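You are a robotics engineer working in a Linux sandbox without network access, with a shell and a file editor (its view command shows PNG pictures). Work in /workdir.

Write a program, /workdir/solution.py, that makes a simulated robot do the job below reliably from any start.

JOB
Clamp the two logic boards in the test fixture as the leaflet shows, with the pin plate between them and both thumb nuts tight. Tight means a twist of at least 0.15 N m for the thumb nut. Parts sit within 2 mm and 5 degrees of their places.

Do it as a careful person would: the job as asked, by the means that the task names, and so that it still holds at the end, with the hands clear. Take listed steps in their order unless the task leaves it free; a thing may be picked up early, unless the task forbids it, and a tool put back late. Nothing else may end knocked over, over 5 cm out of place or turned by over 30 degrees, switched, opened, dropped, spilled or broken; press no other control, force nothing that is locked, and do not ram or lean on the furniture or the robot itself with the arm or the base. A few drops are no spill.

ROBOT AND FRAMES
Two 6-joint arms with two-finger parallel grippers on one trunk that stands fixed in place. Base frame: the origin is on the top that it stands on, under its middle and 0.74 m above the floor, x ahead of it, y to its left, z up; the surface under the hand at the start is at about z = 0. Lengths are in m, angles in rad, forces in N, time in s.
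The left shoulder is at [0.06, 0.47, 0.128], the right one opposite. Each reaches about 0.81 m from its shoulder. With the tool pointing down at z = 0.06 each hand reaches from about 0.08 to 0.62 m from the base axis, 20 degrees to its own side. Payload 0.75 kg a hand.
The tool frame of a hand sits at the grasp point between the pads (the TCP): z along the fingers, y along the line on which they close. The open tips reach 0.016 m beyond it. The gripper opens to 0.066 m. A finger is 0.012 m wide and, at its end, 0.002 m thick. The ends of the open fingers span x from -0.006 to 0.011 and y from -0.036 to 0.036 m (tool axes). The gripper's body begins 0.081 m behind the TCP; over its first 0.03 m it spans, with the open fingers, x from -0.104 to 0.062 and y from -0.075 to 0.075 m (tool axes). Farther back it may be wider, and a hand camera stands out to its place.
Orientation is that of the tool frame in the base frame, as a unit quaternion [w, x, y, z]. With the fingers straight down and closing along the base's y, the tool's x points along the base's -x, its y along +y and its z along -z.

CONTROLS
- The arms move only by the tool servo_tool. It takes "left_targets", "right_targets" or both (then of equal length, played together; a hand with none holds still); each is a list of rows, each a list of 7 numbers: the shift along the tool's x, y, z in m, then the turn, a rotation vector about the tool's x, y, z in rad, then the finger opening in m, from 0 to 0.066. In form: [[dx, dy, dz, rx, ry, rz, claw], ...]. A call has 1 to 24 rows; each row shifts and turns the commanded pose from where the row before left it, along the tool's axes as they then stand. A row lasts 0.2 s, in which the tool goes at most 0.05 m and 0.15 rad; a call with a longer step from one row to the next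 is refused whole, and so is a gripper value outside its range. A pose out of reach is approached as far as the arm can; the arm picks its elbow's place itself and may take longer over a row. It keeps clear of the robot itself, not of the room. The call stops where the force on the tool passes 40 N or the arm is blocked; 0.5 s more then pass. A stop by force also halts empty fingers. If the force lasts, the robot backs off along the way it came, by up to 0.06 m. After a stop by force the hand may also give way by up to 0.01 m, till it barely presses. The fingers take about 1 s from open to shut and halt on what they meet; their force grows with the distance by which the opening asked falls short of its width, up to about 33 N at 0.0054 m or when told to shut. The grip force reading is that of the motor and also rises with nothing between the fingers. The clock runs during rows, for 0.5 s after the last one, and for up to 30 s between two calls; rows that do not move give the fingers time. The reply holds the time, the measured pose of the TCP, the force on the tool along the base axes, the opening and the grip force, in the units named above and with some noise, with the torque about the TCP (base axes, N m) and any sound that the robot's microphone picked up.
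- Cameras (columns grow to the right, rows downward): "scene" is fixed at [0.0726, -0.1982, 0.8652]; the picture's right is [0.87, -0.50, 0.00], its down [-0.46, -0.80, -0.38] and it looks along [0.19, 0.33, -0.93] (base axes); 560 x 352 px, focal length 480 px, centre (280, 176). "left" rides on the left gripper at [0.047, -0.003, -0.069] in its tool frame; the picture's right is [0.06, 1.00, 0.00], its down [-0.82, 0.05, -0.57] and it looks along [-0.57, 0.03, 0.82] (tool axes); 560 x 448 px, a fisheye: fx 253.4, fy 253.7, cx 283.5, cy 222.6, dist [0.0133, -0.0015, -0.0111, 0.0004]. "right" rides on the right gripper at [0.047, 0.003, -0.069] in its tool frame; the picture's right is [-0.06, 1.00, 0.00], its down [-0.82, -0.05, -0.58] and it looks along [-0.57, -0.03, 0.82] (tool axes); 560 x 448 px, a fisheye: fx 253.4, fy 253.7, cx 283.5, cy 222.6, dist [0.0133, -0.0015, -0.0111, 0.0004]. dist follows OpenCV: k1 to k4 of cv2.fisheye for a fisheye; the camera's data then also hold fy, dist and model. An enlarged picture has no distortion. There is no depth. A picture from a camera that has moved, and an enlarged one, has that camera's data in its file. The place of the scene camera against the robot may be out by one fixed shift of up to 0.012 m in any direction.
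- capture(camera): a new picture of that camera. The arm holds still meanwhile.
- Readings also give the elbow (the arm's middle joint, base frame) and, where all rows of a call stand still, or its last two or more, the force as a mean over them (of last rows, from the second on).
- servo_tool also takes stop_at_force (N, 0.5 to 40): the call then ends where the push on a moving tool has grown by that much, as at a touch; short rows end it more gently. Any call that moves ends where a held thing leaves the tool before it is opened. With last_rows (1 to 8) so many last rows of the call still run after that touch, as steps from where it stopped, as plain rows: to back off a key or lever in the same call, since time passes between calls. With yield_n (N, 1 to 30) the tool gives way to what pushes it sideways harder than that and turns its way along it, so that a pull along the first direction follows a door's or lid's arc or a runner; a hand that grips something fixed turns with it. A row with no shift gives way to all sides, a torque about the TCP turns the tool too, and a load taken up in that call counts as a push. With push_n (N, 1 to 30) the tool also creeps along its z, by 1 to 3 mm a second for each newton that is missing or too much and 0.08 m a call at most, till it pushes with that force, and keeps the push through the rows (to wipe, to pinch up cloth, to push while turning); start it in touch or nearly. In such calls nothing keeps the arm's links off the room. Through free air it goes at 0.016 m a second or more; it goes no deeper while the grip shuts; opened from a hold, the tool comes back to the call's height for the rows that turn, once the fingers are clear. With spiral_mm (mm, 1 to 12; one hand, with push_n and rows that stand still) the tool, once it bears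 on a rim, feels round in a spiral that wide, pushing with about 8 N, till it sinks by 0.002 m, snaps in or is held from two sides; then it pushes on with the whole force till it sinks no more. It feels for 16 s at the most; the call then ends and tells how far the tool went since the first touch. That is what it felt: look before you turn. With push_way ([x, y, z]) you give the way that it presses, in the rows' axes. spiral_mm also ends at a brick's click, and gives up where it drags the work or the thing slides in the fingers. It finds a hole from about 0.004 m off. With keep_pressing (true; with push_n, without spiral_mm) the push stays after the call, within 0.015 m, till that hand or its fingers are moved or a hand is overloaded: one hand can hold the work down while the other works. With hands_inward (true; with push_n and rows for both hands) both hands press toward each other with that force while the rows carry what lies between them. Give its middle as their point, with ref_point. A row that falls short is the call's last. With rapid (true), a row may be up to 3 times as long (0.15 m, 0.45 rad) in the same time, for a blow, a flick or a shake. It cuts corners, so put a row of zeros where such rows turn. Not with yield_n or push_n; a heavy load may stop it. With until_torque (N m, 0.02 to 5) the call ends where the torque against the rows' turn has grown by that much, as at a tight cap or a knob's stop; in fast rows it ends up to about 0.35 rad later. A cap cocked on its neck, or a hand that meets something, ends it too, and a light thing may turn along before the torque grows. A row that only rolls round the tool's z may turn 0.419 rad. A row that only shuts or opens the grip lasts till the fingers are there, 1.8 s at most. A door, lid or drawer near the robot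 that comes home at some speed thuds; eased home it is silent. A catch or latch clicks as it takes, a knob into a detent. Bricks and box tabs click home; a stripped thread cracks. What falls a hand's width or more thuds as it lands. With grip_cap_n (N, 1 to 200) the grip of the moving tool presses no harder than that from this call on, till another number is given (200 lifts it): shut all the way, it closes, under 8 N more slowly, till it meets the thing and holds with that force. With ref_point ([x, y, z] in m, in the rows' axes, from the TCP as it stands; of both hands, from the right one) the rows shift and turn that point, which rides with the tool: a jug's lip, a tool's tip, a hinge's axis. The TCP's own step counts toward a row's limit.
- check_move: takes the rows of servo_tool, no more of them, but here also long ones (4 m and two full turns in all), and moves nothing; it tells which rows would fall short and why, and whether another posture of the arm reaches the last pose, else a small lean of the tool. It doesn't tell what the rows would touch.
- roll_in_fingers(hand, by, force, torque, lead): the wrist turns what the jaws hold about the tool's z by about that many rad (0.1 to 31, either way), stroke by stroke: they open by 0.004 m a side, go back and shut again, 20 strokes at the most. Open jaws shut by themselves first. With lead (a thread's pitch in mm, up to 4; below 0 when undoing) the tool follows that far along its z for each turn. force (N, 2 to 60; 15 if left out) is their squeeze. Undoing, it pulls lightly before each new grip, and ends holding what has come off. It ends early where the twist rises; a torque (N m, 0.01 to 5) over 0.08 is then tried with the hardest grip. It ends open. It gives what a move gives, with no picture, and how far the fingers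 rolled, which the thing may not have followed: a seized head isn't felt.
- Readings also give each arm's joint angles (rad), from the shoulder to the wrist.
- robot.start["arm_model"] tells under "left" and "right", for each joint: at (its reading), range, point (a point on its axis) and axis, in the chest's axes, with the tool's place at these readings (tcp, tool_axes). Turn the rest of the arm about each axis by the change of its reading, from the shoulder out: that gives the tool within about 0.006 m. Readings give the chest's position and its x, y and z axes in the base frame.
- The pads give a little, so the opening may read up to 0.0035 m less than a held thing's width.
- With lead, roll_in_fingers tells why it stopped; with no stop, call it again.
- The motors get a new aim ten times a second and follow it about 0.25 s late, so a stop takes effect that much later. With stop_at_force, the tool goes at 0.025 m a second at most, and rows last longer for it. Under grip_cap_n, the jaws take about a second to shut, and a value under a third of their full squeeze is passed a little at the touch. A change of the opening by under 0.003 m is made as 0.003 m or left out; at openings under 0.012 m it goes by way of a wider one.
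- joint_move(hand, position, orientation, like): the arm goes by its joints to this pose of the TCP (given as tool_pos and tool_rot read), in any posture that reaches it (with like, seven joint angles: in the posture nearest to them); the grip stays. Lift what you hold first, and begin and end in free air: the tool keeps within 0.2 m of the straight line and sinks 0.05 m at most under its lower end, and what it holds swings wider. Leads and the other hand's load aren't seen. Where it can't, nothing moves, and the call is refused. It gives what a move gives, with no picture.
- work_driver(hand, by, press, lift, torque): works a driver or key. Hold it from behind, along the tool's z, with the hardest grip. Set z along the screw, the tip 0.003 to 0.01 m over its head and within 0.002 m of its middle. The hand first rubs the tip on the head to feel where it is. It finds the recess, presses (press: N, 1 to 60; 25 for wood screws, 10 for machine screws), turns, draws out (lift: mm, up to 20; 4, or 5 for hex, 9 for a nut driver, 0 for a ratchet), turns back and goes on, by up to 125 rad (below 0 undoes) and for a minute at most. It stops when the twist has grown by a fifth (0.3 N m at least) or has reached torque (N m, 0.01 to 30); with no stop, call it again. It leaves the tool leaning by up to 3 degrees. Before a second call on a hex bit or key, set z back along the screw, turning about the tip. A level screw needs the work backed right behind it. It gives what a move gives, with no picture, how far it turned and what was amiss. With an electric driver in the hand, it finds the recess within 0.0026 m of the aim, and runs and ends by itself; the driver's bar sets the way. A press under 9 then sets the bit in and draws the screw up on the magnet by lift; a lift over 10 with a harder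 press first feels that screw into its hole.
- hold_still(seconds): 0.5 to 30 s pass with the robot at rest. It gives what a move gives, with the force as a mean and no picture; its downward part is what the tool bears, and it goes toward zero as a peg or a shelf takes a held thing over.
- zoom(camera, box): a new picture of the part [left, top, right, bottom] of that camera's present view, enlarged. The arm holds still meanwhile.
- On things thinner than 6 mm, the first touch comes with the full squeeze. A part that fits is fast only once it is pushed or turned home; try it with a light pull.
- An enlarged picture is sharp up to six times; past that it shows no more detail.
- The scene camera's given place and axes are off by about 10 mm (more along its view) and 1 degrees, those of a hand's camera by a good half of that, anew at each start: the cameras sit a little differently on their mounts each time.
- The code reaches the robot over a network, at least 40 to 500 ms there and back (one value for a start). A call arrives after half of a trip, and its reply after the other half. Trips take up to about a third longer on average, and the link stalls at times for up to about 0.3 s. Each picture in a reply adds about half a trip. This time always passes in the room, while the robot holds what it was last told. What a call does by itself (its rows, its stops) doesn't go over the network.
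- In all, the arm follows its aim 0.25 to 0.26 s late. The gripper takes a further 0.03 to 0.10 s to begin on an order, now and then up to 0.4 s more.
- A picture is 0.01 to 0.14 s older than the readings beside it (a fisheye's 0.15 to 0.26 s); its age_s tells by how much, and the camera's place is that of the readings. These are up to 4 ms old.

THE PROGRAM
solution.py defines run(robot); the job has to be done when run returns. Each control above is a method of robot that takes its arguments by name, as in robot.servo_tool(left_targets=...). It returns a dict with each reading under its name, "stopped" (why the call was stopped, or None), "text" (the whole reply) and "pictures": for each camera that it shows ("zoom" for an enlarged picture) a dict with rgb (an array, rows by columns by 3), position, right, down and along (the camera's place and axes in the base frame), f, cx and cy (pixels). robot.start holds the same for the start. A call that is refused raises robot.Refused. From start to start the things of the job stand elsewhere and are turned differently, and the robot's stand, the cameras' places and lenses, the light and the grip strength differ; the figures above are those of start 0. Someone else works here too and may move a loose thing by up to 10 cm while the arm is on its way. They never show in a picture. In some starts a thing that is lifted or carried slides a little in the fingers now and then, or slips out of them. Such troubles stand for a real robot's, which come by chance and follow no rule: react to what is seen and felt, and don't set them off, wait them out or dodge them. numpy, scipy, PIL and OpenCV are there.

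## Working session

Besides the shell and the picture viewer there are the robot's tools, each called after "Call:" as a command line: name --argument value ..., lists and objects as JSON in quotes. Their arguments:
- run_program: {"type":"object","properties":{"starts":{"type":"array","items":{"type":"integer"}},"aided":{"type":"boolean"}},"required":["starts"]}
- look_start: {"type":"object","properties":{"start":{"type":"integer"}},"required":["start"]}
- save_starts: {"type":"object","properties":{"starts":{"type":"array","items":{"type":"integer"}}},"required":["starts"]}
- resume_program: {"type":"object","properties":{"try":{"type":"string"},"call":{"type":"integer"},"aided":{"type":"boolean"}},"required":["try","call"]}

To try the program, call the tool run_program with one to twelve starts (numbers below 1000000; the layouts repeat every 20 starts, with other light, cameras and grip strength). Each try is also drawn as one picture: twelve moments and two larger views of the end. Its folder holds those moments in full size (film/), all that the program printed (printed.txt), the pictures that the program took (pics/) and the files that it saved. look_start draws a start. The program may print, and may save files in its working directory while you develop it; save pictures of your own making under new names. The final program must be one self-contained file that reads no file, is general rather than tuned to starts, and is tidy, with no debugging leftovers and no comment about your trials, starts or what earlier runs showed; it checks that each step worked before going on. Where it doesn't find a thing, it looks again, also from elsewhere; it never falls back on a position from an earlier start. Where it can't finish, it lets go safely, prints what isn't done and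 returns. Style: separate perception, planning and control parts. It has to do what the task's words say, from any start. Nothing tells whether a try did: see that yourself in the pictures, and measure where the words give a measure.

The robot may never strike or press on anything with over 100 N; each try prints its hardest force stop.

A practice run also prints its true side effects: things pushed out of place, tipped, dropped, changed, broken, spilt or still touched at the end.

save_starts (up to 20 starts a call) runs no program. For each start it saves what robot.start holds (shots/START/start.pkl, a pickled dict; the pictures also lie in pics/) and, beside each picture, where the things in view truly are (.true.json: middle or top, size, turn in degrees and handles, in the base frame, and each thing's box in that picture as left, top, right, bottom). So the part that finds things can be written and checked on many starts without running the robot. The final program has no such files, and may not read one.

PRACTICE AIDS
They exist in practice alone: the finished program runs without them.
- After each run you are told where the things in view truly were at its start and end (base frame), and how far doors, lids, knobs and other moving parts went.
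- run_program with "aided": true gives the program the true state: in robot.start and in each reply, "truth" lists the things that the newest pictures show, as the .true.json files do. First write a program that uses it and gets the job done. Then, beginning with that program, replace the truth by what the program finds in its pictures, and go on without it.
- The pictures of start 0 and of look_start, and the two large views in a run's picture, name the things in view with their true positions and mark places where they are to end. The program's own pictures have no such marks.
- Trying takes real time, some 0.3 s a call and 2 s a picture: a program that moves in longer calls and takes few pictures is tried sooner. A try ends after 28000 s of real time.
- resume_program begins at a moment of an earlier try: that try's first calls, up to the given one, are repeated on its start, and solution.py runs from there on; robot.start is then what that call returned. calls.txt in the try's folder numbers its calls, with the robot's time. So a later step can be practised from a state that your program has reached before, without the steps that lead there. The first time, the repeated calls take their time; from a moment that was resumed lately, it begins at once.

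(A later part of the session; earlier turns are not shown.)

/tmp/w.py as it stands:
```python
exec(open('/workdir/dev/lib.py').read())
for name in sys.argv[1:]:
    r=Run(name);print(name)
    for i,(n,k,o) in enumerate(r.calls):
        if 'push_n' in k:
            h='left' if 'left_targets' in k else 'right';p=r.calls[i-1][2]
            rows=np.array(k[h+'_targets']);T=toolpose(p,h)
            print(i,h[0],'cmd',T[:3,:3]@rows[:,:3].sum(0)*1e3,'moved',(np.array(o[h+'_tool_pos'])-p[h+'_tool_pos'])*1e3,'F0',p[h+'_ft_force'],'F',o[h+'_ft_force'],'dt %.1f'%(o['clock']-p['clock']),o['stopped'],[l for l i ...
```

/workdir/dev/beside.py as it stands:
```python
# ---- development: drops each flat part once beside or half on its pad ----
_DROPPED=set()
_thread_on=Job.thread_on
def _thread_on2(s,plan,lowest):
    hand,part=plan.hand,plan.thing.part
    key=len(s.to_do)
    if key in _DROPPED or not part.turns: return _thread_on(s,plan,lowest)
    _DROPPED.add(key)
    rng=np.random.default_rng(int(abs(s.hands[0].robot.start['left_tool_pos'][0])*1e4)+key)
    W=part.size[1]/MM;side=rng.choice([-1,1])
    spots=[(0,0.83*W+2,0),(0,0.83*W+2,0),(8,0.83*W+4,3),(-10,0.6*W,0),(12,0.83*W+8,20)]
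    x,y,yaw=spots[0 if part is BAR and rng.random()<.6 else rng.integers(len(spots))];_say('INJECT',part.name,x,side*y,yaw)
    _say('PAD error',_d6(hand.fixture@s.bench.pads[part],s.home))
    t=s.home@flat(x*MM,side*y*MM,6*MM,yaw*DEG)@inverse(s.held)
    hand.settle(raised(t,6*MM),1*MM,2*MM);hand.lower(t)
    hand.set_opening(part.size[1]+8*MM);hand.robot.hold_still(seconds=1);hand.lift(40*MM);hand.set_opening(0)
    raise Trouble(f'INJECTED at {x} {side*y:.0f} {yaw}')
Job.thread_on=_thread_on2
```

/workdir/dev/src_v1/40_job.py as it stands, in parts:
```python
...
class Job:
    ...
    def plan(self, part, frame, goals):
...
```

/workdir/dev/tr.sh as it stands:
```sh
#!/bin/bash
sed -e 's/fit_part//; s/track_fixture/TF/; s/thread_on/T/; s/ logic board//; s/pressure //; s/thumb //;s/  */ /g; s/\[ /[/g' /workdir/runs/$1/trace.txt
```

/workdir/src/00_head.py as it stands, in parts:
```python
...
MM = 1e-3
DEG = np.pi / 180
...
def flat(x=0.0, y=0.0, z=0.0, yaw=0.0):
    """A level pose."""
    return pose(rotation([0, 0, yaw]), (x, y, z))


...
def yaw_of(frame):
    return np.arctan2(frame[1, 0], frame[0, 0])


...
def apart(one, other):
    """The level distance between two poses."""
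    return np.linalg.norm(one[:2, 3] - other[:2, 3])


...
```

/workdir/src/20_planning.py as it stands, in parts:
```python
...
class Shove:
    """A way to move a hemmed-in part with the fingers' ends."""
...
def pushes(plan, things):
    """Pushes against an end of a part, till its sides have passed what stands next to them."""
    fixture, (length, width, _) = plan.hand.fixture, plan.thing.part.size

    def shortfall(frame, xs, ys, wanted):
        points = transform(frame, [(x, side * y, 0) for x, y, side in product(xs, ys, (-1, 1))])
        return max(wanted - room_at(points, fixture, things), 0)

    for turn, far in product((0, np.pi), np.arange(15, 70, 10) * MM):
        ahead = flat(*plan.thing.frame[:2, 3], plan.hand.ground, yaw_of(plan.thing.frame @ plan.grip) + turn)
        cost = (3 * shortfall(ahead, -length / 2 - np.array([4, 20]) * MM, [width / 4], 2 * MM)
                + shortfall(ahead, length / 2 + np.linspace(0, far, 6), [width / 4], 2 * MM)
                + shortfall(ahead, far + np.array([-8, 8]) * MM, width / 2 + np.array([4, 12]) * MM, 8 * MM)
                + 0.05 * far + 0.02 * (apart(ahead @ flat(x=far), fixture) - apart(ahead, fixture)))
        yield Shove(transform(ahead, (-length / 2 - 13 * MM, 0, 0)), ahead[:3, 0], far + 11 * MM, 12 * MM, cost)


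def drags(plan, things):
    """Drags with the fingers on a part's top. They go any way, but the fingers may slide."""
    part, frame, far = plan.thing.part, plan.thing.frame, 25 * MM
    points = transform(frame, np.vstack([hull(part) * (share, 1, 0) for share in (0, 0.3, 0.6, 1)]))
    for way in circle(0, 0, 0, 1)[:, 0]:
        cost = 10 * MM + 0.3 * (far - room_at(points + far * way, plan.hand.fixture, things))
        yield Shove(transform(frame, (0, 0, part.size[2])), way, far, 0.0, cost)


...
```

Call:
run_program --starts '[2003,0,8]'

```text
start 2003: the program ran to its end; ended at 1023 s after 792 calls; force stops 0; side effects: none; picture: runs/038_start2003/film.png
truly, at the start (base frame, m): green logic board middle [0.185, 0.125, 0.016], turned -104.0 degrees; pin plate middle [0.172, -0.17, 0.017], turned -69.0 degrees; blue logic board middle [0.272, -0.175, 0.016], turned -12.0 degrees; pressure bar middle [0.27, 0.145, 0.018], turned -81.0 degrees; thumb nut middle [0.31, -0.006, 0.014], turned 53.0 degrees; thumb nut middle [0.3, -0.06, 0.014], turned 90.0 degrees; test fixture leaflet middle [0.494, 0.008, 0.133], turned -84.0 degrees; test fixture middle [0.205, -0.025, 0.035], turned -90.0 degrees; grey job board middle [0.23, -0.025, 0.007], turned -90.0 degrees; marker pen middle [0.583, -0.418, 0.072], turned 17.0 degrees; pen middle [0.605, -0.421, 0.075], turned -152.0 degrees
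truly, at the end (base frame, m): pin plate middle [0.205, -0.025, 0.041], turned -90.0 degrees; blue logic board middle [0.205, -0.025, 0.045], turned -90.0 degrees; pressure bar middle [0.205, -0.024, 0.051], turned 90.0 degrees; thumb nut middle [0.205, 0.028, 0.063], turned 162.0 degrees; thumb nut middle [0.205, -0.076, 0.063], turned -152.0 degrees; pencil middle [0.553, -0.419, 0.089], turned -29.0 degrees; pen middle [0.556, -0.45, 0.075], turned 29.0 degrees; marker pen middle [0.583, -0.418, 0.072], turned 17.0 degrees; pen middle [0.605, -0.421, 0.075], turned -152.0 degrees; tissue box middle [0.55, 0.505, 0.085], turned -82.0 degrees; pencil middle [0.608, -0.45, 0.089], turned 150.0 degrees; pen pot middle [0.581, -0.435, 0.049], turned -90.0 degrees; test fixture leaflet middle [0.494, 0.008, 0.133], turned -84.0 degrees; test fixture middle [0.205, -0.024, 0.035], turned -90.0 degrees; grey job board middle [0.23, -0.025, 0.007], turned -90.0 degrees
green logic board: INJECTED at 8 29 3
green logic board: there was no room for the fingers
pin plate: INJECTED at 8 36 3
pin plate: there was no room for the fingers
blue logic board: INJECTED at 8 29 3
pressure bar: INJECTED at 0 29 0
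pressure bar: there was no room for the fingers
thumb nut: lost sight of the thumb nut
Done: the boards are clamped and both thumb nuts are tight.

start 0: the program ran to its end; ended at 1747 s after 1033 calls; force stops 0; side effects: none; picture: runs/038_start0/film.png
truly, at the start (base frame, m): green logic board middle [0.235, 0.175, 0.016], turned -104.0 degrees; pin plate middle [0.222, -0.12, 0.017], turned -69.0 degrees; blue logic board middle [0.322, -0.125, 0.016], turned -12.0 degrees; pressure bar middle [0.32, 0.195, 0.018], turned -81.0 degrees; thumb nut middle [0.332, 0.069, 0.014], turned 100.0 degrees; thumb nut middle [0.35, -0.01, 0.014], turned 90.0 degrees; test fixture middle [0.255, 0.025, 0.035], turned -90.0 degrees; grey job board middle [0.28, 0.025, 0.007], turned -90.0 degrees; test fixture leaflet middle [0.529, 0.055, 0.133], turned -88.0 degrees
truly, at the end (base frame, m): pin plate middle [0.254, 0.025, 0.041], turned -90.0 degrees; blue logic board middle [0.254, 0.025, 0.045], turned -90.0 degrees; pressure bar middle [0.255, 0.025, 0.051], turned -90.0 degrees; thumb nut middle [0.255, 0.077, 0.063], turned -36.0 degrees; thumb nut middle [0.254, -0.027, 0.063], turned 132.0 degrees; pencil middle [0.603, -0.369, 0.089], turned -29.0 degrees; pen middle [0.606, -0.4, 0.075], turned 29.0 degrees; pen middle [0.63, -0.412, 0.075], turned 91.0 degrees; marker pen middle [0.633, -0.368, 0.072], turned 17.0 degrees; pen middle [0.655, -0.371, 0.075], turned -152.0 degrees; pencil middle [0.658, -0.4, 0.089], turned 150.0 degrees; pen pot middle [0.631, -0.384, 0.049], turned -90.0 degrees; test fixture leaflet middle [0.529, 0.055, 0.133], turned -88.0 degrees; test fixture middle [0.254, 0.025, 0.035], turned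 -90.0 degrees; grey job board middle [0.28, 0.026, 0.007], turned -90.0 degrees; tissue box middle [0.6, 0.555, 0.085], turned -82.0 degrees
green logic board: INJECTED at 0 27 0
green logic board: there was no room for the fingers
pin plate: INJECTED at 8 -36 3
pin plate: there was no room for the fingers
blue logic board: INJECTED at 8 -29 3
blue logic board: there was no room for the fingers
pressure bar: INJECTED at 0 29 0
pressure bar: there was no room for the fingers
pressure bar: there was no room for the fingers
pressure bar: there was no room for the fingers
pressure bar: there was no room for the fingers
pressure bar: there was no room for the fingers
pressure bar: there was no room for the fingers
pressure bar: there was no room for the fingers
pressure bar: there was no room for the fingers
Done: the boards are clamped and both thumb nuts are tight.

start 8: the program ran to its end; ended at 1043 s after 820 calls; force stops 0; side effects: none; picture: runs/038_start8/film.png
truly, at the start (base frame, m): green logic board middle [0.135, 0.175, 0.016], turned -104.0 degrees; pin plate middle [0.122, -0.12, 0.017], turned -69.0 degrees; blue logic board middle [0.222, -0.125, 0.016], turned -12.0 degrees; pressure bar middle [0.22, 0.195, 0.018], turned -81.0 degrees; thumb nut middle [0.243, 0.035, 0.014], turned 22.0 degrees; thumb nut middle [0.25, -0.01, 0.014], turned 90.0 degrees; test fixture leaflet middle [0.457, 0.004, 0.133], turned -96.0 degrees; grey job board middle [0.18, 0.025, 0.007], turned -90.0 degrees; test fixture middle [0.155, 0.025, 0.035], turned -90.0 degrees; pencil middle [0.503, -0.369, 0.089], turned -29.0 degrees; marker pen middle [0.533, -0.368, 0.072], turned 17.0 degrees; pen pot middle [0.531, -0.384, 0.049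], turned -90.0 degrees
truly, at the end (base frame, m): pin plate middle [0.155, 0.025, 0.041], turned -90.0 degrees; blue logic board middle [0.155, 0.025, 0.045], turned -90.0 degrees; pressure bar middle [0.155, 0.025, 0.051], turned -90.0 degrees; thumb nut middle [0.155, 0.078, 0.063], turned 164.0 degrees; thumb nut middle [0.155, -0.026, 0.063], turned 133.0 degrees; pencil middle [0.503, -0.369, 0.089], turned -29.0 degrees; pen middle [0.506, -0.4, 0.075], turned 29.0 degrees; marker pen middle [0.533, -0.368, 0.072], turned 17.0 degrees; pen middle [0.53, -0.412, 0.075], turned 91.0 degrees; pen middle [0.555, -0.371, 0.075], turned -152.0 degrees; pencil middle [0.558, -0.4, 0.089], turned 150.0 degrees; pen pot middle [0.531, -0.384, 0.049], turned -90.0 degrees; duct tape middle [0.5, -0.51, 0.024], turned -90.0 degrees; tissue box middle [0.5, 0.555, 0.085], turned -82.0 degrees; test fixture leaflet middle [0.457, 0.004, 0.133], turned -96.0 degrees; grey job board middle [0.18, 0.025, 0.007], turned -90.0 degrees
green logic board: INJECTED at 0 -27 0
green logic board: there was no room for the fingers
pin plate: INJECTED at 8 -36 3
pin plate: there was no room for the fingers
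blue logic board: INJECTED at 0 27 0
blue logic board: there was no room for the fingers
pressure bar: INJECTED at 0 29 0
pressure bar: there was no room for the fingers
Done: the boards are clamped and both thumb nuts are tight.
```

```bash
cd /workdir; for r in 038_start0; do echo == $r; dev/tr.sh $r | grep 'WAY\|PAD\|INJECT \|^ -- ' | grep -v nut | cut -c1-170 | tail -26; done; python3 /tmp/w.py 038_start0 038_start2003 038_start8 | cut -c1-210; dev/tr.sh 038_start2003 | grep -B8 -A3 'PRINT nut' | cut -c1-170
```

```text
== 038_start0
 -- blue in fixture [173.3 80.3 -1.2] tilt [0.4 0.6] | in hand [4.2 -1.3 38.9]
WAY len 36 open 12 cost 1.6 [10. 0. 0.1] near [array([-17.2, 20.3])]
 -- blue in fixture [175.6 106.8 -1.2] tilt [-0.6 0.2] | in hand [2.5 3. 38.4]
 -- blue in fixture [173.8 107.8 15.1] tilt [-0.7 0.3] | in hand [3.3 -0. 15.4]
 -- bar in fixture [-173.3 55.7 8.6] tilt [0.2 1.6] | in hand [3.5 0.3 31.7]
 -- bar in fixture [-172.2 56.5 21.4] tilt [0.3 1.3] | in hand [3.2 -0. 13.9]
INJECT bar 0 28.56 0
PAD error [-3.2 -9.6 3.9 0.2 -0.4 -1.2]
 -- bar in fixture [-177.1 84.2 0.7] tilt [0.4 1.5] | in hand [3.5 1.3 39.1]
WAY len 66 open 12 cost 3.7 [-10. 0. -0.1] near [array([2.7, -19.2])]
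 -- bar in fixture [-200.6 77.4 0.8] tilt [0.3 1.6] | in hand [4.2 1.5 39.1]
WAY len 46 open 12 cost 10.5 [-10. 0. -0.1] near [array([27.4, -15.2])]
 -- bar in fixture [-200.8 77.2 2.5] tilt [0.3 1.6] | in hand [-0. -0.2 37.7]
WAY len 25 open 0 cost 13.6 [1. 9.9 0.3] near [array([27.2, -15.5])]
 -- bar in fixture [-200.5 77.6 0.9] tilt [0.2 1.6] | in hand [3.2 2.2 39. ]
WAY len 25 open 0 cost 16.1 [-7.8 -6.3 -0.2] near [array([26.7, -16.2])]
 -- bar in fixture [-201.9 76.9 2.2] tilt [0.3 1.6] | in hand [1.1 1. 36.7]
WAY len 25 open 0 cost 17.0 [8.8 -4.8 -0. ] near [array([28.2, -15.6])]
 -- bar in fixture [-200.7 77. 2.1] tilt [0.4 1.5] | in hand [-0.1 1. 37.4]
WAY len 46 open 12 cost 10.2 [-10. 0. -0.1] near [array([27.1, -15.5])]
 -- bar in fixture [-200.6 78.4 3.2] tilt [0.3 1.3] | in hand [-1.6 2. 35.4]
WAY len 26 open 12 cost 20.5 [10. -0.1 0.1] near [array([26.8, -16.8])]
 -- bar in fixture [-178.8 80.3 -0.6] tilt [0.2 1.5] | in hand [7.4 0.1 39.8]
WAY len 76 open 12 cost 4.2 [10. 0. 0.1] near [array([4.7, -15.7])]
 -- bar in fixture [-113.3 97.8 -1.3] tilt [0.3 1. ] | in hand [6. 0.6 39.7]
 -- bar in fixture [-113.7 97.1 10.8] tilt [0.4 1.3] | in hand [3.8 -0. 16. ]
038_start0
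73 l cmd [-13.27 -44.04   0.  ] moved [-11.8 -37.4  -0.2] F0 [-4.1, 3.8, 16.2] F [0.0, 2.2, 2.0] dt 4.8 None ["left joints allow a turn about the tool's z of: [2.094, -3.84]"]
175 r cmd [-22.45  62.06   0.  ] moved [-18.1  54.1   0.4] F0 [-4.0, -5.5, 19.2] F [0.7, -4.2, 4.0] dt 5.8 None ["right joints allow a turn about the tool's z of: [3.665, -2.269]"]
277 r cmd [35.03 -8.29  0.  ] moved [26.1 -8.3 -0.1] F0 [-1.0, -0.6, 6.8] F [-5.8, -1.8, 5.0] dt 3.9 None ["right joints allow a turn about the tool's z of: [5.061, -1.047]"]
375 l cmd [-6.57 65.67  0.  ] moved [-12.   29.    0.8] F0 [-0.7, 0.7, 11.9] F [-0.4, 0.3, 0.8] dt 4.7 stopped in row 19 (left hand): the force on the tool changed by as much as was asked; the commanded pose no
405 l cmd [-3.53 45.86 -0.  ] moved [-5.   5.3  0.5] F0 [-3.4, 4.2, 18.3] F [-0.9, 0.7, -0.2] dt 3.0 stopped in row 11 (left hand): the force on the tool changed by as much as was asked; the commanded pose now 
435 l cmd [25.  0.  0.] moved [19.9 -1.8  0.2] F0 [-1.1, 1.2, 10.5] F [-3.6, 1.0, 3.7] dt 3.2 None ["left joints allow a turn about the tool's z of: [2.443, -3.665]"]
466 l cmd [-17.68  17.68  -0.  ] moved [-17.   15.6   0.4] F0 [-1.4, 1.3, 12.9] F [3.7, -2.2, 3.5] dt 3.1 None ["left joints allow a turn about the tool's z of: [2.269, -3.665]"]
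497 l cmd [ -9.57 -23.1   -0.  ] moved [ -6.9 -16.9   0.3] F0 [-2.4, 0.7, 10.6] F [-0.6, 3.2, 1.8] dt 3.2 None ["left joints allow a turn about the tool's z of: [2.443, -3.491]"]
525 l cmd [-4.51 45.78 -0.  ] moved [-12.3   5.6   0.2] F0 [-0.8, 1.8, 7.0] F [-0.3, 1.8, 0.1] dt 3.5 stopped in row 13 (left hand): the force on the tool changed by as much as was asked; the commanded pose now
549 l cmd [  2.51 -25.88  -0.  ] moved [  3.4 -16.4  -0.9] F0 [0.0, -1.1, 6.7] F [-3.2, 6.3, 5.5] dt 3.1 None ["left joints allow a turn about the tool's z of: [2.443, -3.491]"]
582 l cmd [  9.   -75.46   0.  ] moved [  9.  -68.7  -0.2] F0 [-2.8, 1.8, 11.7] F [-2.5, 4.4, 3.0] dt 5.7 None ["left joints allow a turn about the tool's z of: [2.269, -3.665]"]
038_start2003
72 l cmd [ -8.84 -34.9   -0.  ] moved [ -6.  -28.3   0. ] F0 [-0.8, 2.2, 13.9] F [-0.2, 5.2, 5.4] dt 3.7 None ["left joints allow a turn about the tool's z of: [2.443, -3.665]"]
171 r cmd [ 25.25 -60.98  -0.  ] moved [ 18.7 -54.2   0.6] F0 [-0.2, -1.4, 7.5] F [-1.3, 5.6, 5.5] dt 5.4 None ["right joints allow a turn about the tool's z of: [4.014, -2.094]"]
337 l cmd [  7.9  -75.59  -0.  ] moved [  9.6 -70.6   1.5] F0 [-2.8, 3.4, 15.0] F [-1.8, 5.5, 3.0] dt 5.4 None ["left joints allow a turn about the tool's z of: [2.443, -3.491]"]
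038_start8
72 l cmd [-16.03 -53.66   0.  ] moved [ -9.3 -32.2   0.1] F0 [-0.3, 2.1, 11.0] F [-0.8, -1.5, 0.4] dt 4.2 stopped in row 19 (left hand): the force on the tool changed by as much as was asked; the commanded pose
183 r cmd [-23.13  61.81   0.  ] moved [-19.8  55.7   1.2] F0 [0.6, -2.2, 10.7] F [0.5, -3.8, 1.8] dt 5.4 None ["right joints allow a turn about the tool's z of: [3.491, -2.443]"]
285 r cmd [-63.89  16.55   0.  ] moved [-56.4  13.4   0.5] F0 [0.1, -1.9, 9.7] F [3.1, 1.6, 3.3] dt 5.4 None ["right joints allow a turn about the tool's z of: [4.712, -1.222]"]
382 l cmd [  6.69 -75.71   0.  ] moved [  6.2 -68.4   2.5] F0 [-0.2, 0.5, 7.4] F [-1.8, 4.9, 4.1] dt 5.4 None ["left joints allow a turn about the tool's z of: [2.618, -3.491]"]
[584] r run/run/tighten roll 0.05 -> q6 -2.59 twist 0.258 pos [201.8 -79.4 71.5] F [-0.5 -0.3 -0.6] w 24.5
[585] r opening (0.038000000000000006,) -> 38.2 g 0.0 F [0.7 -1. -0.5]
[586] r draw_back/lift step [0. 0. 25.] miss [0. 1.1 0.6] F [0.8 0.2 -1.8] p -3.5 w 38.2
[588] r approach/use/travel step [138.1 -251.8 152.8] miss [-0.8 1.2 0.8] F [-1.8 -0.9 -2.3] p -4.0 w 38.2
[590] l approach/travel step [-35.5 -331.5 -148.6] miss [1.7 -0.4 2.2] F [-1.5 3.3 -1.2] p 0.0 w 65.9
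 #141 pic136@591 approach/identify/find_part: nut [-0. 2.3 3.3 2.7 -0.3 -0. ] n=143 share=0.85
[592] l take/reach/settle step [1.2 -13.8 -57.8] miss [-0.7 -1.2 1.4] F [-1.4 4.4 0. ] p 0.0 w 38.2
 #142 pic137@593 take/follow: nut [4.4 4.3 3.9 22.9 -1. -0.2] n=8 share=0.05
PRINT nut: lost sight of the thumb nut
[594] l run/run/let_go/rise step [0. 0. 54.2] miss [0.1 -0.2 -0.2] F [0.6 -0.1 -1.8] p -1.8 w 38.2
[596] l approach/search/vantages/travel step [-44.7 116.7 189.1] miss [0.5 0.5 1. ] F [0. -0.5 -1.9] p -1.9 w 65.9
 #143 pic139@598 approach/search/identify/find_part: nut [42.8 -16.9 55. 11.5 7.5 -2.2] n=94 share=0.67
```

```bash
cd /workdir; python3 - <<'E'
def cut(f,a,b,new):
    s=open(f).read();i=s.index(a);j=s.index(b,i);open(f,'w').write(s[:i]+new+s[j:])
cut('src/20_planning.py','    for turn, far in product(','def drags(','''    for turn, veer, far in product((0, np.pi), np.array([0, -10, 10]) * DEG, np.arange(15, 70, 10) * MM):
        ahead = flat(*plan.thing.frame[:2, 3], plan.hand.ground, yaw_of(plan.thing.frame @ plan.grip) + turn)
        start, way = ahead @ flat(x=-length / 2 - 13 * MM, yaw=veer), np.linspace(0, far, 6)
        landing = shortfall(start, (-7 * MM, 9 * MM), [width / 4], 2 * MM)
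        fingers = shortfall(start, way + 15 * MM, [0], 25 * MM)
        front = shortfall(ahead, way + length / 2, [width / 4], 2 * MM)
        sides = shortfall(ahead, (far - 8 * MM, far + 8 * MM), (width / 2 + 4 * MM, width / 2 + 12 * MM), 8 * MM)
        outward = apart(ahead @ flat(x=far), fixture) - apart(ahead, fixture)
        cost = 3 * landing + 0.2 * fingers + front + sides + 0.05 * far + 0.02 * outward
        yield Shove(start[:3, 3], start[:3, 0], far + 11 * MM, 12 * MM, cost)


''')
E
dev/build.sh dev/debug.py dev/beside.py
```

```text
(no output)
```

Call:
run_program --starts '[0,12,17,6,9,14,19,2]'

```text
start 0: the program ran to its end; ended at 1301 s after 785 calls; force stops 0; side effects: none; picture: runs/039_start0/film.png
truly, at the start (base frame, m): green logic board middle [0.235, 0.175, 0.016], turned -104.0 degrees; pin plate middle [0.222, -0.12, 0.017], turned -69.0 degrees; blue logic board middle [0.322, -0.125, 0.016], turned -12.0 degrees; pressure bar middle [0.32, 0.195, 0.018], turned -81.0 degrees; thumb nut middle [0.332, 0.069, 0.014], turned 100.0 degrees; thumb nut middle [0.35, -0.01, 0.014], turned 90.0 degrees; test fixture middle [0.255, 0.025, 0.035], turned -90.0 degrees; grey job board middle [0.28, 0.025, 0.007], turned -90.0 degrees; test fixture leaflet middle [0.529, 0.055, 0.133], turned -88.0 degrees
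truly, at the end (base frame, m): pin plate middle [0.255, 0.026, 0.041], turned -90.0 degrees; blue logic board middle [0.254, 0.027, 0.045], turned -90.0 degrees; pressure bar middle [0.255, 0.027, 0.051], turned 90.0 degrees; thumb nut middle [0.254, 0.078, 0.063], turned -41.0 degrees; thumb nut middle [0.255, -0.026, 0.063], turned 133.0 degrees; pencil middle [0.603, -0.369, 0.089], turned -29.0 degrees; pen middle [0.606, -0.4, 0.075], turned 29.0 degrees; marker pen middle [0.633, -0.368, 0.072], turned 17.0 degrees; pen middle [0.63, -0.412, 0.075], turned 91.0 degrees; pen middle [0.655, -0.371, 0.075], turned -152.0 degrees; pencil middle [0.658, -0.4, 0.089], turned 150.0 degrees; pen pot middle [0.631, -0.384, 0.049], turned -90.0 degrees; test fixture leaflet middle [0.529, 0.055, 0.133], turned -88.0 degrees; test fixture middle [0.255, 0.026, 0.035], turned -90.0 degrees; grey job board middle [0.28, 0.026, 0.007], turned -90.0 degrees; tissue box middle [0.6, 0.555, 0.085], turned -82.0 degrees
green logic board: INJECTED at 0 27 0
green logic board: there was no room for the fingers
pin plate: INJECTED at 8 -36 3
pin plate: there was no room for the fingers
blue logic board: INJECTED at 8 -29 3
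blue logic board: lost sight of the blue logic board
pressure bar: INJECTED at 0 29 0
pressure bar: there was no room for the fingers
Done: the boards are clamped and both thumb nuts are tight.

start 12: the program ran to its end; ended at 1039 s after 826 calls; force stops 0; side effects: none; picture: runs/039_start12/film.png
truly, at the start (base frame, m): green logic board middle [0.185, 0.125, 0.016], turned -104.0 degrees; pin plate middle [0.172, -0.17, 0.017], turned -69.0 degrees; blue logic board middle [0.272, -0.175, 0.016], turned -12.0 degrees; pressure bar middle [0.27, 0.145, 0.018], turned -81.0 degrees; thumb nut middle [0.29, 0.021, 0.014], turned -92.0 degrees; thumb nut middle [0.3, -0.06, 0.014], turned 90.0 degrees; test fixture leaflet middle [0.483, -0.113, 0.133], turned -87.0 degrees; grey job board middle [0.23, -0.025, 0.007], turned -90.0 degrees; test fixture middle [0.205, -0.025, 0.035], turned -90.0 degrees; pen middle [0.556, -0.45, 0.075], turned 29.0 degrees; pen pot middle [0.581, -0.434, 0.049], turned -90.0 degrees; pen middle [0.58, -0.462, 0.075], turned 91.0 degrees; duct tape middle [0.55, -0.56, 0.024], turned -90.0 degrees
truly, at the end (base frame, m): pin plate middle [0.205, -0.025, 0.041], turned -91.0 degrees; blue logic board middle [0.205, -0.025, 0.045], turned -91.0 degrees; pressure bar middle [0.204, -0.025, 0.051], turned 89.0 degrees; thumb nut middle [0.205, 0.026, 0.063], turned 99.0 degrees; thumb nut middle [0.204, -0.078, 0.063], turned 135.0 degrees; pencil middle [0.553, -0.419, 0.089], turned -29.0 degrees; test fixture leaflet middle [0.483, -0.113, 0.133], turned -87.0 degrees; marker pen middle [0.583, -0.418, 0.072], turned 17.0 degrees; tissue box middle [0.55, 0.505, 0.085], turned -82.0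 degrees; pen middle [0.605, -0.421, 0.075], turned -152.0 degrees; pencil middle [0.608, -0.45, 0.089], turned 150.0 degrees; pen pot middle [0.581, -0.434, 0.049], turned -90.0 degrees; duct tape middle [0.55, -0.56, 0.024], turned -90.0 degrees; test fixture middle [0.205, -0.026, 0.035], turned -91.0 degrees; grey job board middle [0.23, -0.025, 0.007], turned -90.0 degrees
green logic board: INJECTED at 8 29 3
pin plate: INJECTED at 0 34 0
pin plate: there was no room for the fingers
blue logic board: INJECTED at 0 27 0
blue logic board: there was no room for the fingers
pressure bar: INJECTED at 0 -29 0
pressure bar: there was no room for the fingers
pressure bar: there was no room for the fingers
Done: the boards are clamped and both thumb nuts are tight.

start 17: the program ran to its end; ended at 969 s after 740 calls; force stops 0; side effects: none; picture: runs/039_start17/film.png
truly, at the start (base frame, m): green logic board middle [0.235, 0.175, 0.016], turned -104.0 degrees; pin plate middle [0.222, -0.12, 0.017], turned -69.0 degrees; blue logic board middle [0.322, -0.125, 0.016], turned -12.0 degrees; pressure bar middle [0.32, 0.195, 0.018], turned -81.0 degrees; thumb nut middle [0.35, 0.06, 0.014], turned 90.0 degrees; thumb nut middle [0.337, -0.025, 0.014], turned 129.0 degrees; test fixture middle [0.255, 0.025, 0.035], turned -90.0 degrees; test fixture leaflet middle [0.543, -0.015, 0.133], turned -84.0 degrees; grey job board middle [0.28, 0.025, 0.007], turned -90.0 degrees; pencil middle [0.603, -0.369, 0.089], turned -29.0 degrees; pen middle [0.606, -0.4, 0.075], turned 29.0 degrees; marker pen middle [0.633, -0.368, 0.072], turned 17.0 degrees; pen middle [0.655, -0.371, 0.075], turned -152.0 degrees
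truly, at the end (base frame, m): pin plate middle [0.255, 0.026, 0.041], turned -90.0 degrees; blue logic board middle [0.255, 0.026, 0.045], turned -90.0 degrees; pressure bar middle [0.255, 0.026, 0.051], turned 90.0 degrees; thumb nut middle [0.255, 0.078, 0.063], turned -46.0 degrees; thumb nut middle [0.255, -0.026, 0.063], turned 175.0 degrees; pencil middle [0.603, -0.369, 0.089], turned -29.0 degrees; pen middle [0.606, -0.4, 0.075], turned 29.0 degrees; marker pen middle [0.633, -0.368, 0.072], turned 17.0 degrees; pen middle [0.629, -0.413, 0.075], turned 91.0 degrees; pen middle [0.655, -0.371, 0.075], turned -152.0 degrees; pencil middle [0.658, -0.4, 0.089], turned 150.0 degrees; pen pot middle [0.631, -0.385, 0.049], turned -90.0 degrees; test fixture middle [0.255, 0.026, 0.035], turned -90.0 degrees; duct tape middle [0.6, -0.51, 0.024], turned -90.0 degrees; grey job board middle [0.28, 0.026, 0.007], turned -90.0 degrees; tissue box middle [0.6, 0.555, 0.085], turned -82.0 degrees
green logic board: INJECTED at 8 -29 3
pin plate: INJECTED at 0 -34 0
pin plate: there was no room for the fingers
blue logic board: INJECTED at 0 -27 0
blue logic board: there was no room for the fingers
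pressure bar: INJECTED at 0 29 0
pressure bar: there was no room for the fingers
Done: the boards are clamped and both thumb nuts are tight.

start 6: the program ran to its end; ended at 1161 s after 784 calls; force stops 0; side effects: none; picture: runs/039_start6/film.png
truly, at the start (base frame, m): green logic board middle [0.185, 0.125, 0.016], turned -104.0 degrees; pin plate middle [0.172, -0.17, 0.017], turned -69.0 degrees; blue logic board middle [0.272, -0.175, 0.016], turned -12.0 degrees; pressure bar middle [0.27, 0.145, 0.018], turned -81.0 degrees; thumb nut middle [0.313, 0.024, 0.014], turned -45.0 degrees; thumb nut middle [0.3, -0.06, 0.014], turned 90.0 degrees; test fixture leaflet middle [0.495, 0.056, 0.133], turned -85.0 degrees; test fixture middle [0.205, -0.025, 0.035], turned -90.0 degrees; grey job board middle [0.23, -0.025, 0.007], turned -90.0 degrees; pencil middle [0.553, -0.419, 0.089], turned -29.0 degrees; marker pen middle [0.583, -0.418, 0.072], turned 17.0 degrees; pen middle [0.556, -0.45, 0.075], turned 29.0 degrees; pen middle [0.605, -0.421, 0.075], turned -152.0 degrees; pen pot middle [0.581, -0.435, 0.049], turned -90.0 degrees; pen middle [0.579, -0.463, 0.075], turned 91.0 degrees; pencil middle [0.608, -0.45, 0.089], turned 150.0 degrees
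truly, at the end (base frame, m): pin plate middle [0.205, -0.026, 0.041], turned -90.0 degrees; blue logic board middle [0.206, -0.026, 0.045], turned -90.0 degrees; pressure bar middle [0.206, -0.026, 0.051], turned 90.0 degrees; thumb nut middle [0.205, 0.026, 0.063], turned 160.0 degrees; thumb nut middle [0.205, -0.078, 0.063], turned 135.0 degrees; pencil middle [0.553, -0.419, 0.089], turned -29.0 degrees; pen middle [0.556, -0.45, 0.075], turned 29.0 degrees; marker pen middle [0.583, -0.418, 0.072], turned 17.0 degrees; pen middle [0.579, -0.463, 0.075], turned 91.0 degrees; pen middle [0.605, -0.421, 0.075], turned -152.0 degrees; pencil middle [0.608, -0.45, 0.089], turned 150.0 degrees; tissue box middle [0.55, 0.505, 0.085], turned -82.0 degrees; pen pot middle [0.581, -0.435, 0.049], turned -90.0 degrees; test fixture leaflet middle [0.495, 0.056, 0.133], turned -85.0 degrees; duct tape middle [0.55, -0.56, 0.024], turned -90.0 degrees; test fixture middle [0.205, -0.026, 0.035], turned -90.0 degrees
green logic board: INJECTED at 0 27 0
green logic board: there was no room for the fingers
green logic board: the fingers did not close on it
pin plate: INJECTED at 8 36 3
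pin plate: there was no room for the fingers
blue logic board: INJECTED at -10 18 0
pressure bar: INJECTED at 0 29 0
pressure bar: there was no room for the fingers
Done: the boards are clamped and both thumb nuts are tight.

start 9: the program ran to its end; ended at 1110 s after 773 calls; force stops 0; side effects: none; picture: runs/039_start9/film.png
truly, at the start (base frame, m): green logic board middle [0.235, 0.125, 0.016], turned -104.0 degrees; pin plate middle [0.222, -0.17, 0.017], turned -69.0 degrees; blue logic board middle [0.322, -0.175, 0.016], turned -12.0 degrees; pressure bar middle [0.32, 0.145, 0.018], turned -81.0 degrees; thumb nut middle [0.35, 0.01, 0.014], turned 90.0 degrees; thumb nut middle [0.35, -0.06, 0.014], turned 90.0 degrees; test fixture middle [0.255, -0.025, 0.035], turned -90.0 degrees; test fixture leaflet middle [0.535, -0.087, 0.133], turned -88.0 degrees; grey job board middle [0.28, -0.025, 0.007], turned -90.0 degrees; pencil middle [0.603, -0.419, 0.089], turned -29.0 degrees; pen middle [0.606, -0.45, 0.075], turned 29.0 degrees
truly, at the end (base frame, m): pin plate middle [0.255, -0.025, 0.041], turned -91.0 degrees; blue logic board middle [0.255, -0.025, 0.045], turned -91.0 degrees; pressure bar middle [0.255, -0.025, 0.051], turned 89.0 degrees; thumb nut middle [0.255, 0.027, 0.063], turned -61.0 degrees; thumb nut middle [0.255, -0.077, 0.063], turned 116.0 degrees; pencil middle [0.603, -0.419, 0.089], turned -29.0 degrees; pen middle [0.606, -0.45, 0.075], turned 29.0 degrees; test fixture leaflet middle [0.535, -0.087, 0.133], turned -88.0 degrees; marker pen middle [0.633, -0.418, 0.072], turned 17.0 degrees; pen middle [0.629, -0.463, 0.075], turned 91.0 degrees; tissue box middle [0.6, 0.505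, 0.085], turned -82.0 degrees; pen middle [0.655, -0.421, 0.075], turned -152.0 degrees; pen pot middle [0.631, -0.435, 0.049], turned -90.0 degrees; pencil middle [0.658, -0.45, 0.089], turned 150.0 degrees; test fixture middle [0.255, -0.025, 0.035], turned -90.0 degrees; grey job board middle [0.28, -0.025, 0.007], turned -90.0 degrees
green logic board: INJECTED at 0 27 0
green logic board: there was no room for the fingers
pin plate: INJECTED at 8 36 3
pin plate: there was no room for the fingers
blue logic board: INJECTED at -10 18 0
pressure bar: INJECTED at 0 -29 0
pressure bar: there was no room for the fingers
Done: the boards are clamped and both thumb nuts are tight.

start 14: the program ran to its end; ended at 1351 s after 834 calls; force stops 0; side effects: none; picture: runs/039_start14/film.png
truly, at the start (base frame, m): green logic board middle [0.285, 0.175, 0.016], turned -104.0 degrees; pin plate middle [0.272, -0.12, 0.017], turned -69.0 degrees; blue logic board middle [0.372, -0.125, 0.016], turned -12.0 degrees; pressure bar middle [0.37, 0.195, 0.018], turned -81.0 degrees; thumb nut middle [0.388, 0.051, 0.014], turned 22.0 degrees; thumb nut middle [0.4, -0.01, 0.014], turned 90.0 degrees; test fixture middle [0.305, 0.025, 0.035], turned -90.0 degrees; grey job board middle [0.33, 0.025, 0.007], turned -90.0 degrees; test fixture leaflet middle [0.6, -0.025, 0.133], turned -87.0 degrees; pencil middle [0.653, -0.369, 0.089], turned -29.0 degrees; pen middle [0.656, -0.4, 0.075], turned 29.0 degrees
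truly, at the end (base frame, m): pin plate middle [0.304, 0.024, 0.041], turned -92.0 degrees; blue logic board middle [0.304, 0.024, 0.045], turned -92.0 degrees; pressure bar middle [0.304, 0.024, 0.051], turned 88.0 degrees; thumb nut middle [0.306, 0.076, 0.063], turned -179.0 degrees; thumb nut middle [0.302, -0.028, 0.063], turned 125.0 degrees; pencil middle [0.653, -0.369, 0.089], turned -29.0 degrees; pen middle [0.656, -0.4, 0.075], turned 29.0 degrees; test fixture middle [0.304, 0.024, 0.035], turned -92.0 degrees; pen middle [0.679, -0.413, 0.075], turned 91.0 degrees; marker pen middle [0.683, -0.368, 0.072], turned 17.0 degrees; grey job board middle [0.33, 0.025, 0.007], turned -90.0 degrees; pen pot middle [0.681, -0.385, 0.049], turned -90.0 degrees; pen middle [0.705, -0.371, 0.075], turned -152.0 degrees; pencil middle [0.708, -0.4, 0.089], turned 150.0 degrees; duct tape middle [0.65, -0.51, 0.024], turned -90.0 degrees; tissue box middle [0.65, 0.555, 0.085], turned -82.0 degrees
green logic board: INJECTED at 0 27 0
green logic board: there was no room for the fingers
pin plate: INJECTED at 8 -36 3
pin plate: there was no room for the fingers
pin plate: it sits badly in the fingers
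pin plate: the right arm stopped in row 1 (right hand): the held thing left the tool; the commanded pose is now the measured one
blue logic board: INJECTED at 12 33 20
pressure bar: INJECTED at 0 29 0
pressure bar: there was no room for the fingers
Done: the boards are clamped and both thumb nuts are tight.

start 19: the program ran to its end; ended at 1151 s after 822 calls; force stops 0; side effects: none; picture: runs/039_start19/film.png
truly, at the start (base frame, m): green logic board middle [0.185, 0.125, 0.016], turned -104.0 degrees; pin plate middle [0.172, -0.17, 0.017], turned -69.0 degrees; blue logic board middle [0.272, -0.175, 0.016], turned -12.0 degrees; pressure bar middle [0.27, 0.145, 0.018], turned -81.0 degrees; thumb nut middle [0.292, 0.036, 0.014], turned -130.0 degrees; thumb nut middle [0.286, -0.088, 0.014], turned -161.0 degrees; test fixture leaflet middle [0.488, -0.088, 0.133], turned -89.0 degrees; test fixture middle [0.205, -0.025, 0.035], turned -90.0 degrees; grey job board middle [0.23, -0.025, 0.007], turned -90.0 degrees; pencil middle [0.553, -0.419, 0.089], turned -29.0 degrees; pen middle [0.556, -0.45, 0.075], turned 29.0 degrees; pen pot middle [0.581, -0.435, 0.049], turned -90.0 degrees; pen middle [0.579, -0.463, 0.075], turned 91.0 degrees; pencil middle [0.608, -0.45, 0.089], turned 150.0 degrees
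truly, at the end (base frame, m): pin plate middle [0.205, -0.025, 0.041], turned -91.0 degrees; blue logic board middle [0.204, -0.025, 0.045], turned -91.0 degrees; pressure bar middle [0.205, -0.024, 0.051], turned -91.0 degrees; thumb nut middle [0.205, 0.027, 0.063], turned 71.0 degrees; thumb nut middle [0.204, -0.077, 0.063], turned -114.0 degrees; pencil middle [0.553, -0.419, 0.089], turned -29.0 degrees; pen middle [0.556, -0.45, 0.075], turned 29.0 degrees; marker pen middle [0.583, -0.418, 0.072], turned 17.0 degrees; pen middle [0.579, -0.463, 0.075], turned 91.0 degrees; test fixture leaflet middle [0.488, -0.088, 0.133], turned -89.0 degrees; pen middle [0.605, -0.421, 0.075], turned -152.0 degrees; tissue box middle [0.55, 0.505, 0.085], turned -82.0 degrees; pencil middle [0.608, -0.45, 0.089], turned 150.0 degrees; pen pot middle [0.581, -0.435, 0.049], turned -90.0 degrees; test fixture middle [0.205, -0.025, 0.035], turned -91.0 degrees; grey job board middle [0.23, -0.025, 0.007], turned -90.0 degrees
green logic board: INJECTED at 8 -29 3
green logic board: there was no room for the fingers
pin plate: INJECTED at 8 36 3
pin plate: there was no room for the fingers
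blue logic board: INJECTED at 0 -27 0
blue logic board: there was no room for the fingers
pressure bar: INJECTED at 0 -29 0
pressure bar: there was no room for the fingers
pressure bar: there was no room for the fingers
Done: the boards are clamped and both thumb nuts are tight.

start 2: the program ran to its end; ended at 1118 s after 765 calls; force stops 2, the hardest at 40 N; side effects: none; picture: runs/039_start2/film.png
truly, at the start (base frame, m): green logic board middle [0.135, 0.125, 0.016], turned -104.0 degrees; pin plate middle [0.122, -0.17, 0.017], turned -69.0 degrees; blue logic board middle [0.222, -0.175, 0.016], turned -12.0 degrees; pressure bar middle [0.22, 0.145, 0.018], turned -81.0 degrees; thumb nut middle [0.256, -0.006, 0.014], turned 159.0 degrees; thumb nut middle [0.25, -0.06, 0.014], turned 90.0 degrees; test fixture leaflet middle [0.44, -0.031, 0.133], turned -92.0 degrees; grey job board middle [0.18, -0.025, 0.007], turned -90.0 degrees; test fixture middle [0.155, -0.025, 0.035], turned -90.0 degrees; pencil middle [0.503, -0.419, 0.089], turned -29.0 degrees; marker pen middle [0.533, -0.418, 0.072], turned 17.0 degrees; pen middle [0.506, -0.45, 0.075], turned 29.0 degrees; pen middle [0.555, -0.421, 0.075], turned -152.0 degrees; pen pot middle [0.531, -0.435, 0.049], turned -90.0 degrees; pencil middle [0.558, -0.45, 0.089], turned 150.0 degrees; pen middle [0.529, -0.463, 0.075], turned 91.0 degrees
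truly, at the end (base frame, m): pin plate middle [0.155, -0.026, 0.041], turned -90.0 degrees; blue logic board middle [0.154, -0.026, 0.045], turned -90.0 degrees; pressure bar middle [0.155, -0.025, 0.051], turned -90.0 degrees; thumb nut middle [0.155, 0.027, 0.063], turned 17.0 degrees; thumb nut middle [0.154, -0.077, 0.063], turned -142.0 degrees; pencil middle [0.503, -0.419, 0.089], turned -29.0 degrees; pen middle [0.506, -0.45, 0.075], turned 29.0 degrees; marker pen middle [0.533, -0.418, 0.072], turned 17.0 degrees; pen middle [0.529, -0.463, 0.075], turned 91.0 degrees; pen middle [0.555, -0.421, 0.075], turned -152.0 degrees; pencil middle [0.558, -0.45, 0.089], turned 150.0 degrees; tissue box middle [0.5, 0.505, 0.085], turned -82.0 degrees; pen pot middle [0.531, -0.435, 0.049], turned -90.0 degrees; test fixture leaflet middle [0.44, -0.031, 0.133], turned -92.0 degrees; duct tape middle [0.5, -0.56, 0.024], turned -90.0 degrees; grey job board middle [0.18, -0.026, 0.007], turned -90.0 degrees
green logic board: INJECTED at 0 -27 0
green logic board: lost sight of the green logic board
pin plate: INJECTED at 8 36 3
pin plate: there was no room for the fingers
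blue logic board: INJECTED at -10 -18 0
blue logic board: the right arm stopped in row 1 (right hand): the force on the tool passed its limit at 40 N (the readings are from after the stop); the commanded pose is now the measured one
blue logic board: the right arm stopped in row 2 (right hand): the force on the tool passed its limit at 40 N (the readings are from after the stop); the commanded pose is now the measured one
pressure bar: INJECTED at 8 31 3
pressure bar: there was no room for the fingers
Done: the boards are clamped and both thumb nuts are tight.
```

```bash
cd /workdir; dev/tr.sh 039_start2 | grep -A75 'INJECT blue' | cut -c1-170
```

```text
INJECT blue -10 -18.0 0
PAD error [-1.4 3.7 -0.3 0.4 0.3 -3.8]
[219] r settle step [-14.1 -14.3 -2.6] miss [1.1 0.1 0.9] F [1.1 2.6 -0.8] p -1.6 w 28.8
[220] r settle step [-1.1 -0.1 0. ] miss [-0.2 0.2 -0.2] F [1.9 1.4 0.7] p -0.1 w 28.8
[221] r lower step [0.2 -0.2 -3.4] miss [0.5 0.2 0.5] F [0.4 0.2 1. ] p 0.2 w 28.8
[222] r lower step [-0.5 -0.2 -3.8] miss [0.5 0.7 -0.1] F [0.3 0.2 1.2] p 0.4 w 28.8
[223] r opening (0.038,) -> 37.7 g 0.0 F [-0.2 -0.2 -0.2]
[224] hold_still {'seconds': 1} -> [] [[0.34, 0.3316, 0.2534], [-0.6, -0.1, 0.0], [0.01, -0.02, 0.01], 0.0658, [0.435, -0.12, 0.0, 1.625, 0.037, 1.689, 0.442]] 331.5
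[225] r lift step [0. 0. 40.] miss [-0.3 -0.8 -0.3] F [-0.9 0.9 -2.2] p -3.0 w 37.7
[226] r opening (0,) -> 0.0 g 25.4 F [0.4 1.5 0.2]
PRINT blue: INJECTED at -10 -18 0
[227] r run/run/let_go/rise step [0. 0. 29.7] miss [-0.9 -1.4 -0.6] F [0.4 0. -1.8] p -2.6 w 0.0
[229] r approach/search/vantages/travel step [50.8 95.8 188.2] miss [-0.2 0.2 0.5] F [-1. -3.8 -2.4] p -3.2 w 66.0
 #76 pic73@231 approach/search/identify/find_part: blue [-0.1 -1. -2.9 23.1 0.8 -1. ] n=225 share=1.00
 #77 pic73@231 approach/search/identify/find_part: blue [0. 0. 0. 0. -0. 0.] n=157 share=0.69
[233] r approach/travel step [-48.2 -88.1 -188.1] miss [1. -0.8 -0.8] F [2. 1.4 0.7] p 0.0 w 66.0
 #78 pic74@234 approach/identify/find_part: blue [1.9 0.2 2.1 22.7 0.6 -0.1] n=215 share=0.95
 #79 pic74@234 approach/identify/find_part: blue [0. 0.1 -0.1 0. -0.2 0. ] n=147 share=0.65
[235] r take/reach/settle step [-4.9 -15. -56.8] miss [0.3 -0.8 1.2] F [0.6 0.6 0.4] p 0.0 w 42.1
 #80 pic75@236 take/follow: blue [0.9 -0.6 -1. 0.4 -0.6 -0. ] n=222 share=0.99
 -- blue in fixture [159.5 52.6 4.1] tilt [21.8 -5.5] | in hand [4.1 0.4 36.6]
[237] r take/straddle/lower step [0.3 0.9 -3.4] miss [0.2 0.4 0.4] F [-0.5 -0.9 1.2] p 0.8 w 42.1
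[238] r take/straddle/lower step [0. 0.7 -3.6] miss [0.2 0.4 1.2] F [-0.2 -0.4 -0.4] p -0.8 w 42.1
[239] r take/straddle/lower step [0.1 0.8 -4.5] miss [-0.7 -0.1 0.7] F [0. -0.5 2.2] p 1.8 w 42.1
[240] r take/straddle/lower step [1. 1.2 -4. ] miss [-0.3 -0. 1.2] F [0.3 0.2 0.8] p 0.4 w 42.1
[241] r take/straddle/lower step [0.6 1.2 -4.4] miss [0. 0.1 1.1] F [1.1 0.5 1.1] p 0.7 w 42.1
[242] r take/straddle/settle step [0.2 0.9 -4. ] miss [-0.2 0. 1.3] F [-0.1 -0.6 1. ] p 0.6 w 42.1
[243] r take/straddle/settle step [0.2 -0. -1.3] miss [-0.5 0.9 0.5] F [-0.5 -2.7 4.9] p 4.5 w 42.1
[244] r take/straddle/lower step [0.9 0.6 -4.7] miss [-0.8 -0.2 4.6] F [-5.7 -10.3 20.2] p 19.8 w 42.6
[245] TEXT ['stops so far: 1, the hardest at 40 N', 'stopped in row 1 (right hand): the force on the tool passed its limit at 40 N (the readings are from after the stop);
[245] r take/straddle/lower step [0.8 0.2 -4.6] miss [0.3 1.2 3.8] F [1.8 2.5 2.8] p 2.4 w 37.3
PRINT blue: the right arm stopped in row 1 (right hand): the force on the tool passed its limit at 40 N (the readings are from after the stop); the commanded pose is now 
[246] TEXT ['stops so far: 1, the hardest at 40 N']
[246] r run/run/let_go/rise step [0. 0. 76.1] miss [0.5 -0.6 5.2] F [0.5 1.2 -2.5] p -2.9 w 33.4
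[247] TEXT ['stops so far: 1, the hardest at 40 N']
[248] TEXT ['stops so far: 1, the hardest at 40 N']
[249] TEXT ['stops so far: 1, the hardest at 40 N']
[249] r approach/search/vantages/travel step [49.2 95.8 182.2] miss [0.5 -0.1 -0.8] F [-1.4 -3.6 -2.6] p -3.0 w 66.0
 #81 pic77@251 approach/search/identify/find_part: blue [-0.2 -0.3 -2.5 25.8 0.8 -0.6] n=225 share=1.00
 #82 pic77@251 approach/search/identify/find_part: blue [-0. 0. -0. 0. 0. 0.] n=161 share=0.72
[252] TEXT ['stops so far: 1, the hardest at 40 N']
[253] TEXT ['stops so far: 1, the hardest at 40 N']
[253] r approach/travel step [-49.8 -84.9 -186.8] miss [-0.6 -0.2 -1.1] F [-0.1 1.3 0.1] p 0.0 w 66.0
 #83 pic78@254 approach/identify/find_part: blue [1. 0.2 1.6 25. -0.1 -0.1] n=220 share=0.97
 #84 pic78@254 approach/identify/find_part: blue [-0. 0. -0. -0. -0.1 0.1] n=151 share=0.67
[255] TEXT ['stops so far: 1, the hardest at 40 N']
[255] r take/reach/settle step [-2.8 -18.2 -57.3] miss [0.2 0. 1.8] F [1.6 2.3 -0.4] p 0.0 w 42.1
 #85 pic79@256 take/follow: blue [2.2 -1.2 -1.1 0.3 -0.6 -0.2] n=224 share=1.00
 -- blue in fixture [160.7 55.7 3.7] tilt [23.6 -6.6] | in hand [2.8 1.6 37.1]
[257] TEXT ['stops so far: 1, the hardest at 40 N']
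[257] r take/straddle/lower step [-1.5 0.1 -4.3] miss [0.2 0.5 -0. ] F [0.8 0.7 2. ] p 2.4 w 42.1
[258] TEXT ['stops so far: 1, the hardest at 40 N']
[258] r take/straddle/lower step [0.7 0.5 -3.4] miss [-0.1 0.4 0.6] F [-0.5 0. 1.2] p 1.6 w 42.1
[259] TEXT ['stops so far: 1, the hardest at 40 N']
[259] r take/straddle/lower step [0.9 0.7 -4. ] miss [-0.2 0.4 0.2] F [-0.6 -0.3 1.1] p 1.5 w 42.1
[260] TEXT ['stops so far: 1, the hardest at 40 N']
[260] r take/straddle/lower step [1. 0.7 -3.7] miss [-0.4 0.8 0.5] F [-0.1 -0.1 2.4] p 2.8 w 42.1
[261] TEXT ['stops so far: 1, the hardest at 40 N']
[261] r take/straddle/lower step [1.2 0.3 -3.9] miss [-0. 0.5 0.6] F [-0.7 -2.5 1.5] p 1.9 w 42.1
[262] TEXT ['stops so far: 1, the hardest at 40 N']
[262] r take/straddle/settle step [0.7 0.4 -3.4] miss [0.4 2.2 2.1] F [-0.3 -0.7 2. ] p 2.4 w 42.1
[263] TEXT ['stops so far: 1, the hardest at 40 N']
[263] r take/straddle/settle step [-0.4 -2.2 -2.1] miss [0.6 0.9 1.2] F [-0.3 1.1 3.4] p 3.8 w 41.4
[264] TEXT ['stops so far: 1, the hardest at 40 N']
[264] r take/straddle/lower step [0.4 0.4 -5.4] miss [0. 0.7 5.2] F [-6.4 -12.5 24. ] p 24.4 w 42.6
[265] TEXT ['stops so far: 2, the hardest at 40 N', 'stopped in row 2 (right hand): the force on the tool passed its limit at 40 N (the readings are from after the stop);
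[265] r take/straddle/lower step [-0. -0.7 -5.2] miss [0.9 2.3 4.5] F [1. 1.5 1.9] p 2.3 w 35.9
PRINT blue: the right arm stopped in row 2 (right hand): the force on the tool passed its limit at 40 N (the readings are from after the stop); the commanded pose is now 
[266] TEXT ['stops so far: 2, the hardest at 40 N']
[266] r run/run/let_go/rise step [0. 0. 77.1] miss [-0.3 0.5 3.7] F [0.1 0.5 -1.9] p -1.5 w 32.9
[267] TEXT ['stops so far: 2, the hardest at 40 N']
[268] TEXT ['stops so far: 2, the hardest at 40 N']
[269] TEXT ['stops so far: 2, the hardest at 40 N']
[269] r approach/search/vantages/travel step [48.3 94. 183.4] miss [0.6 1.1 -1.4] F [-1.6 -3.5 -1.6] p -1.2 w 66.0
 #86 pic81@271 approach/search/identify/find_part: blue [0. -0.4 -0.8 1.2 -0. 0.8] n=202 share=0.89
 #87 pic81@271 approach/search/identify/find_part: blue [-0. 0.1 0. -2.3 0. 0.1] n=143 share=0.63
```

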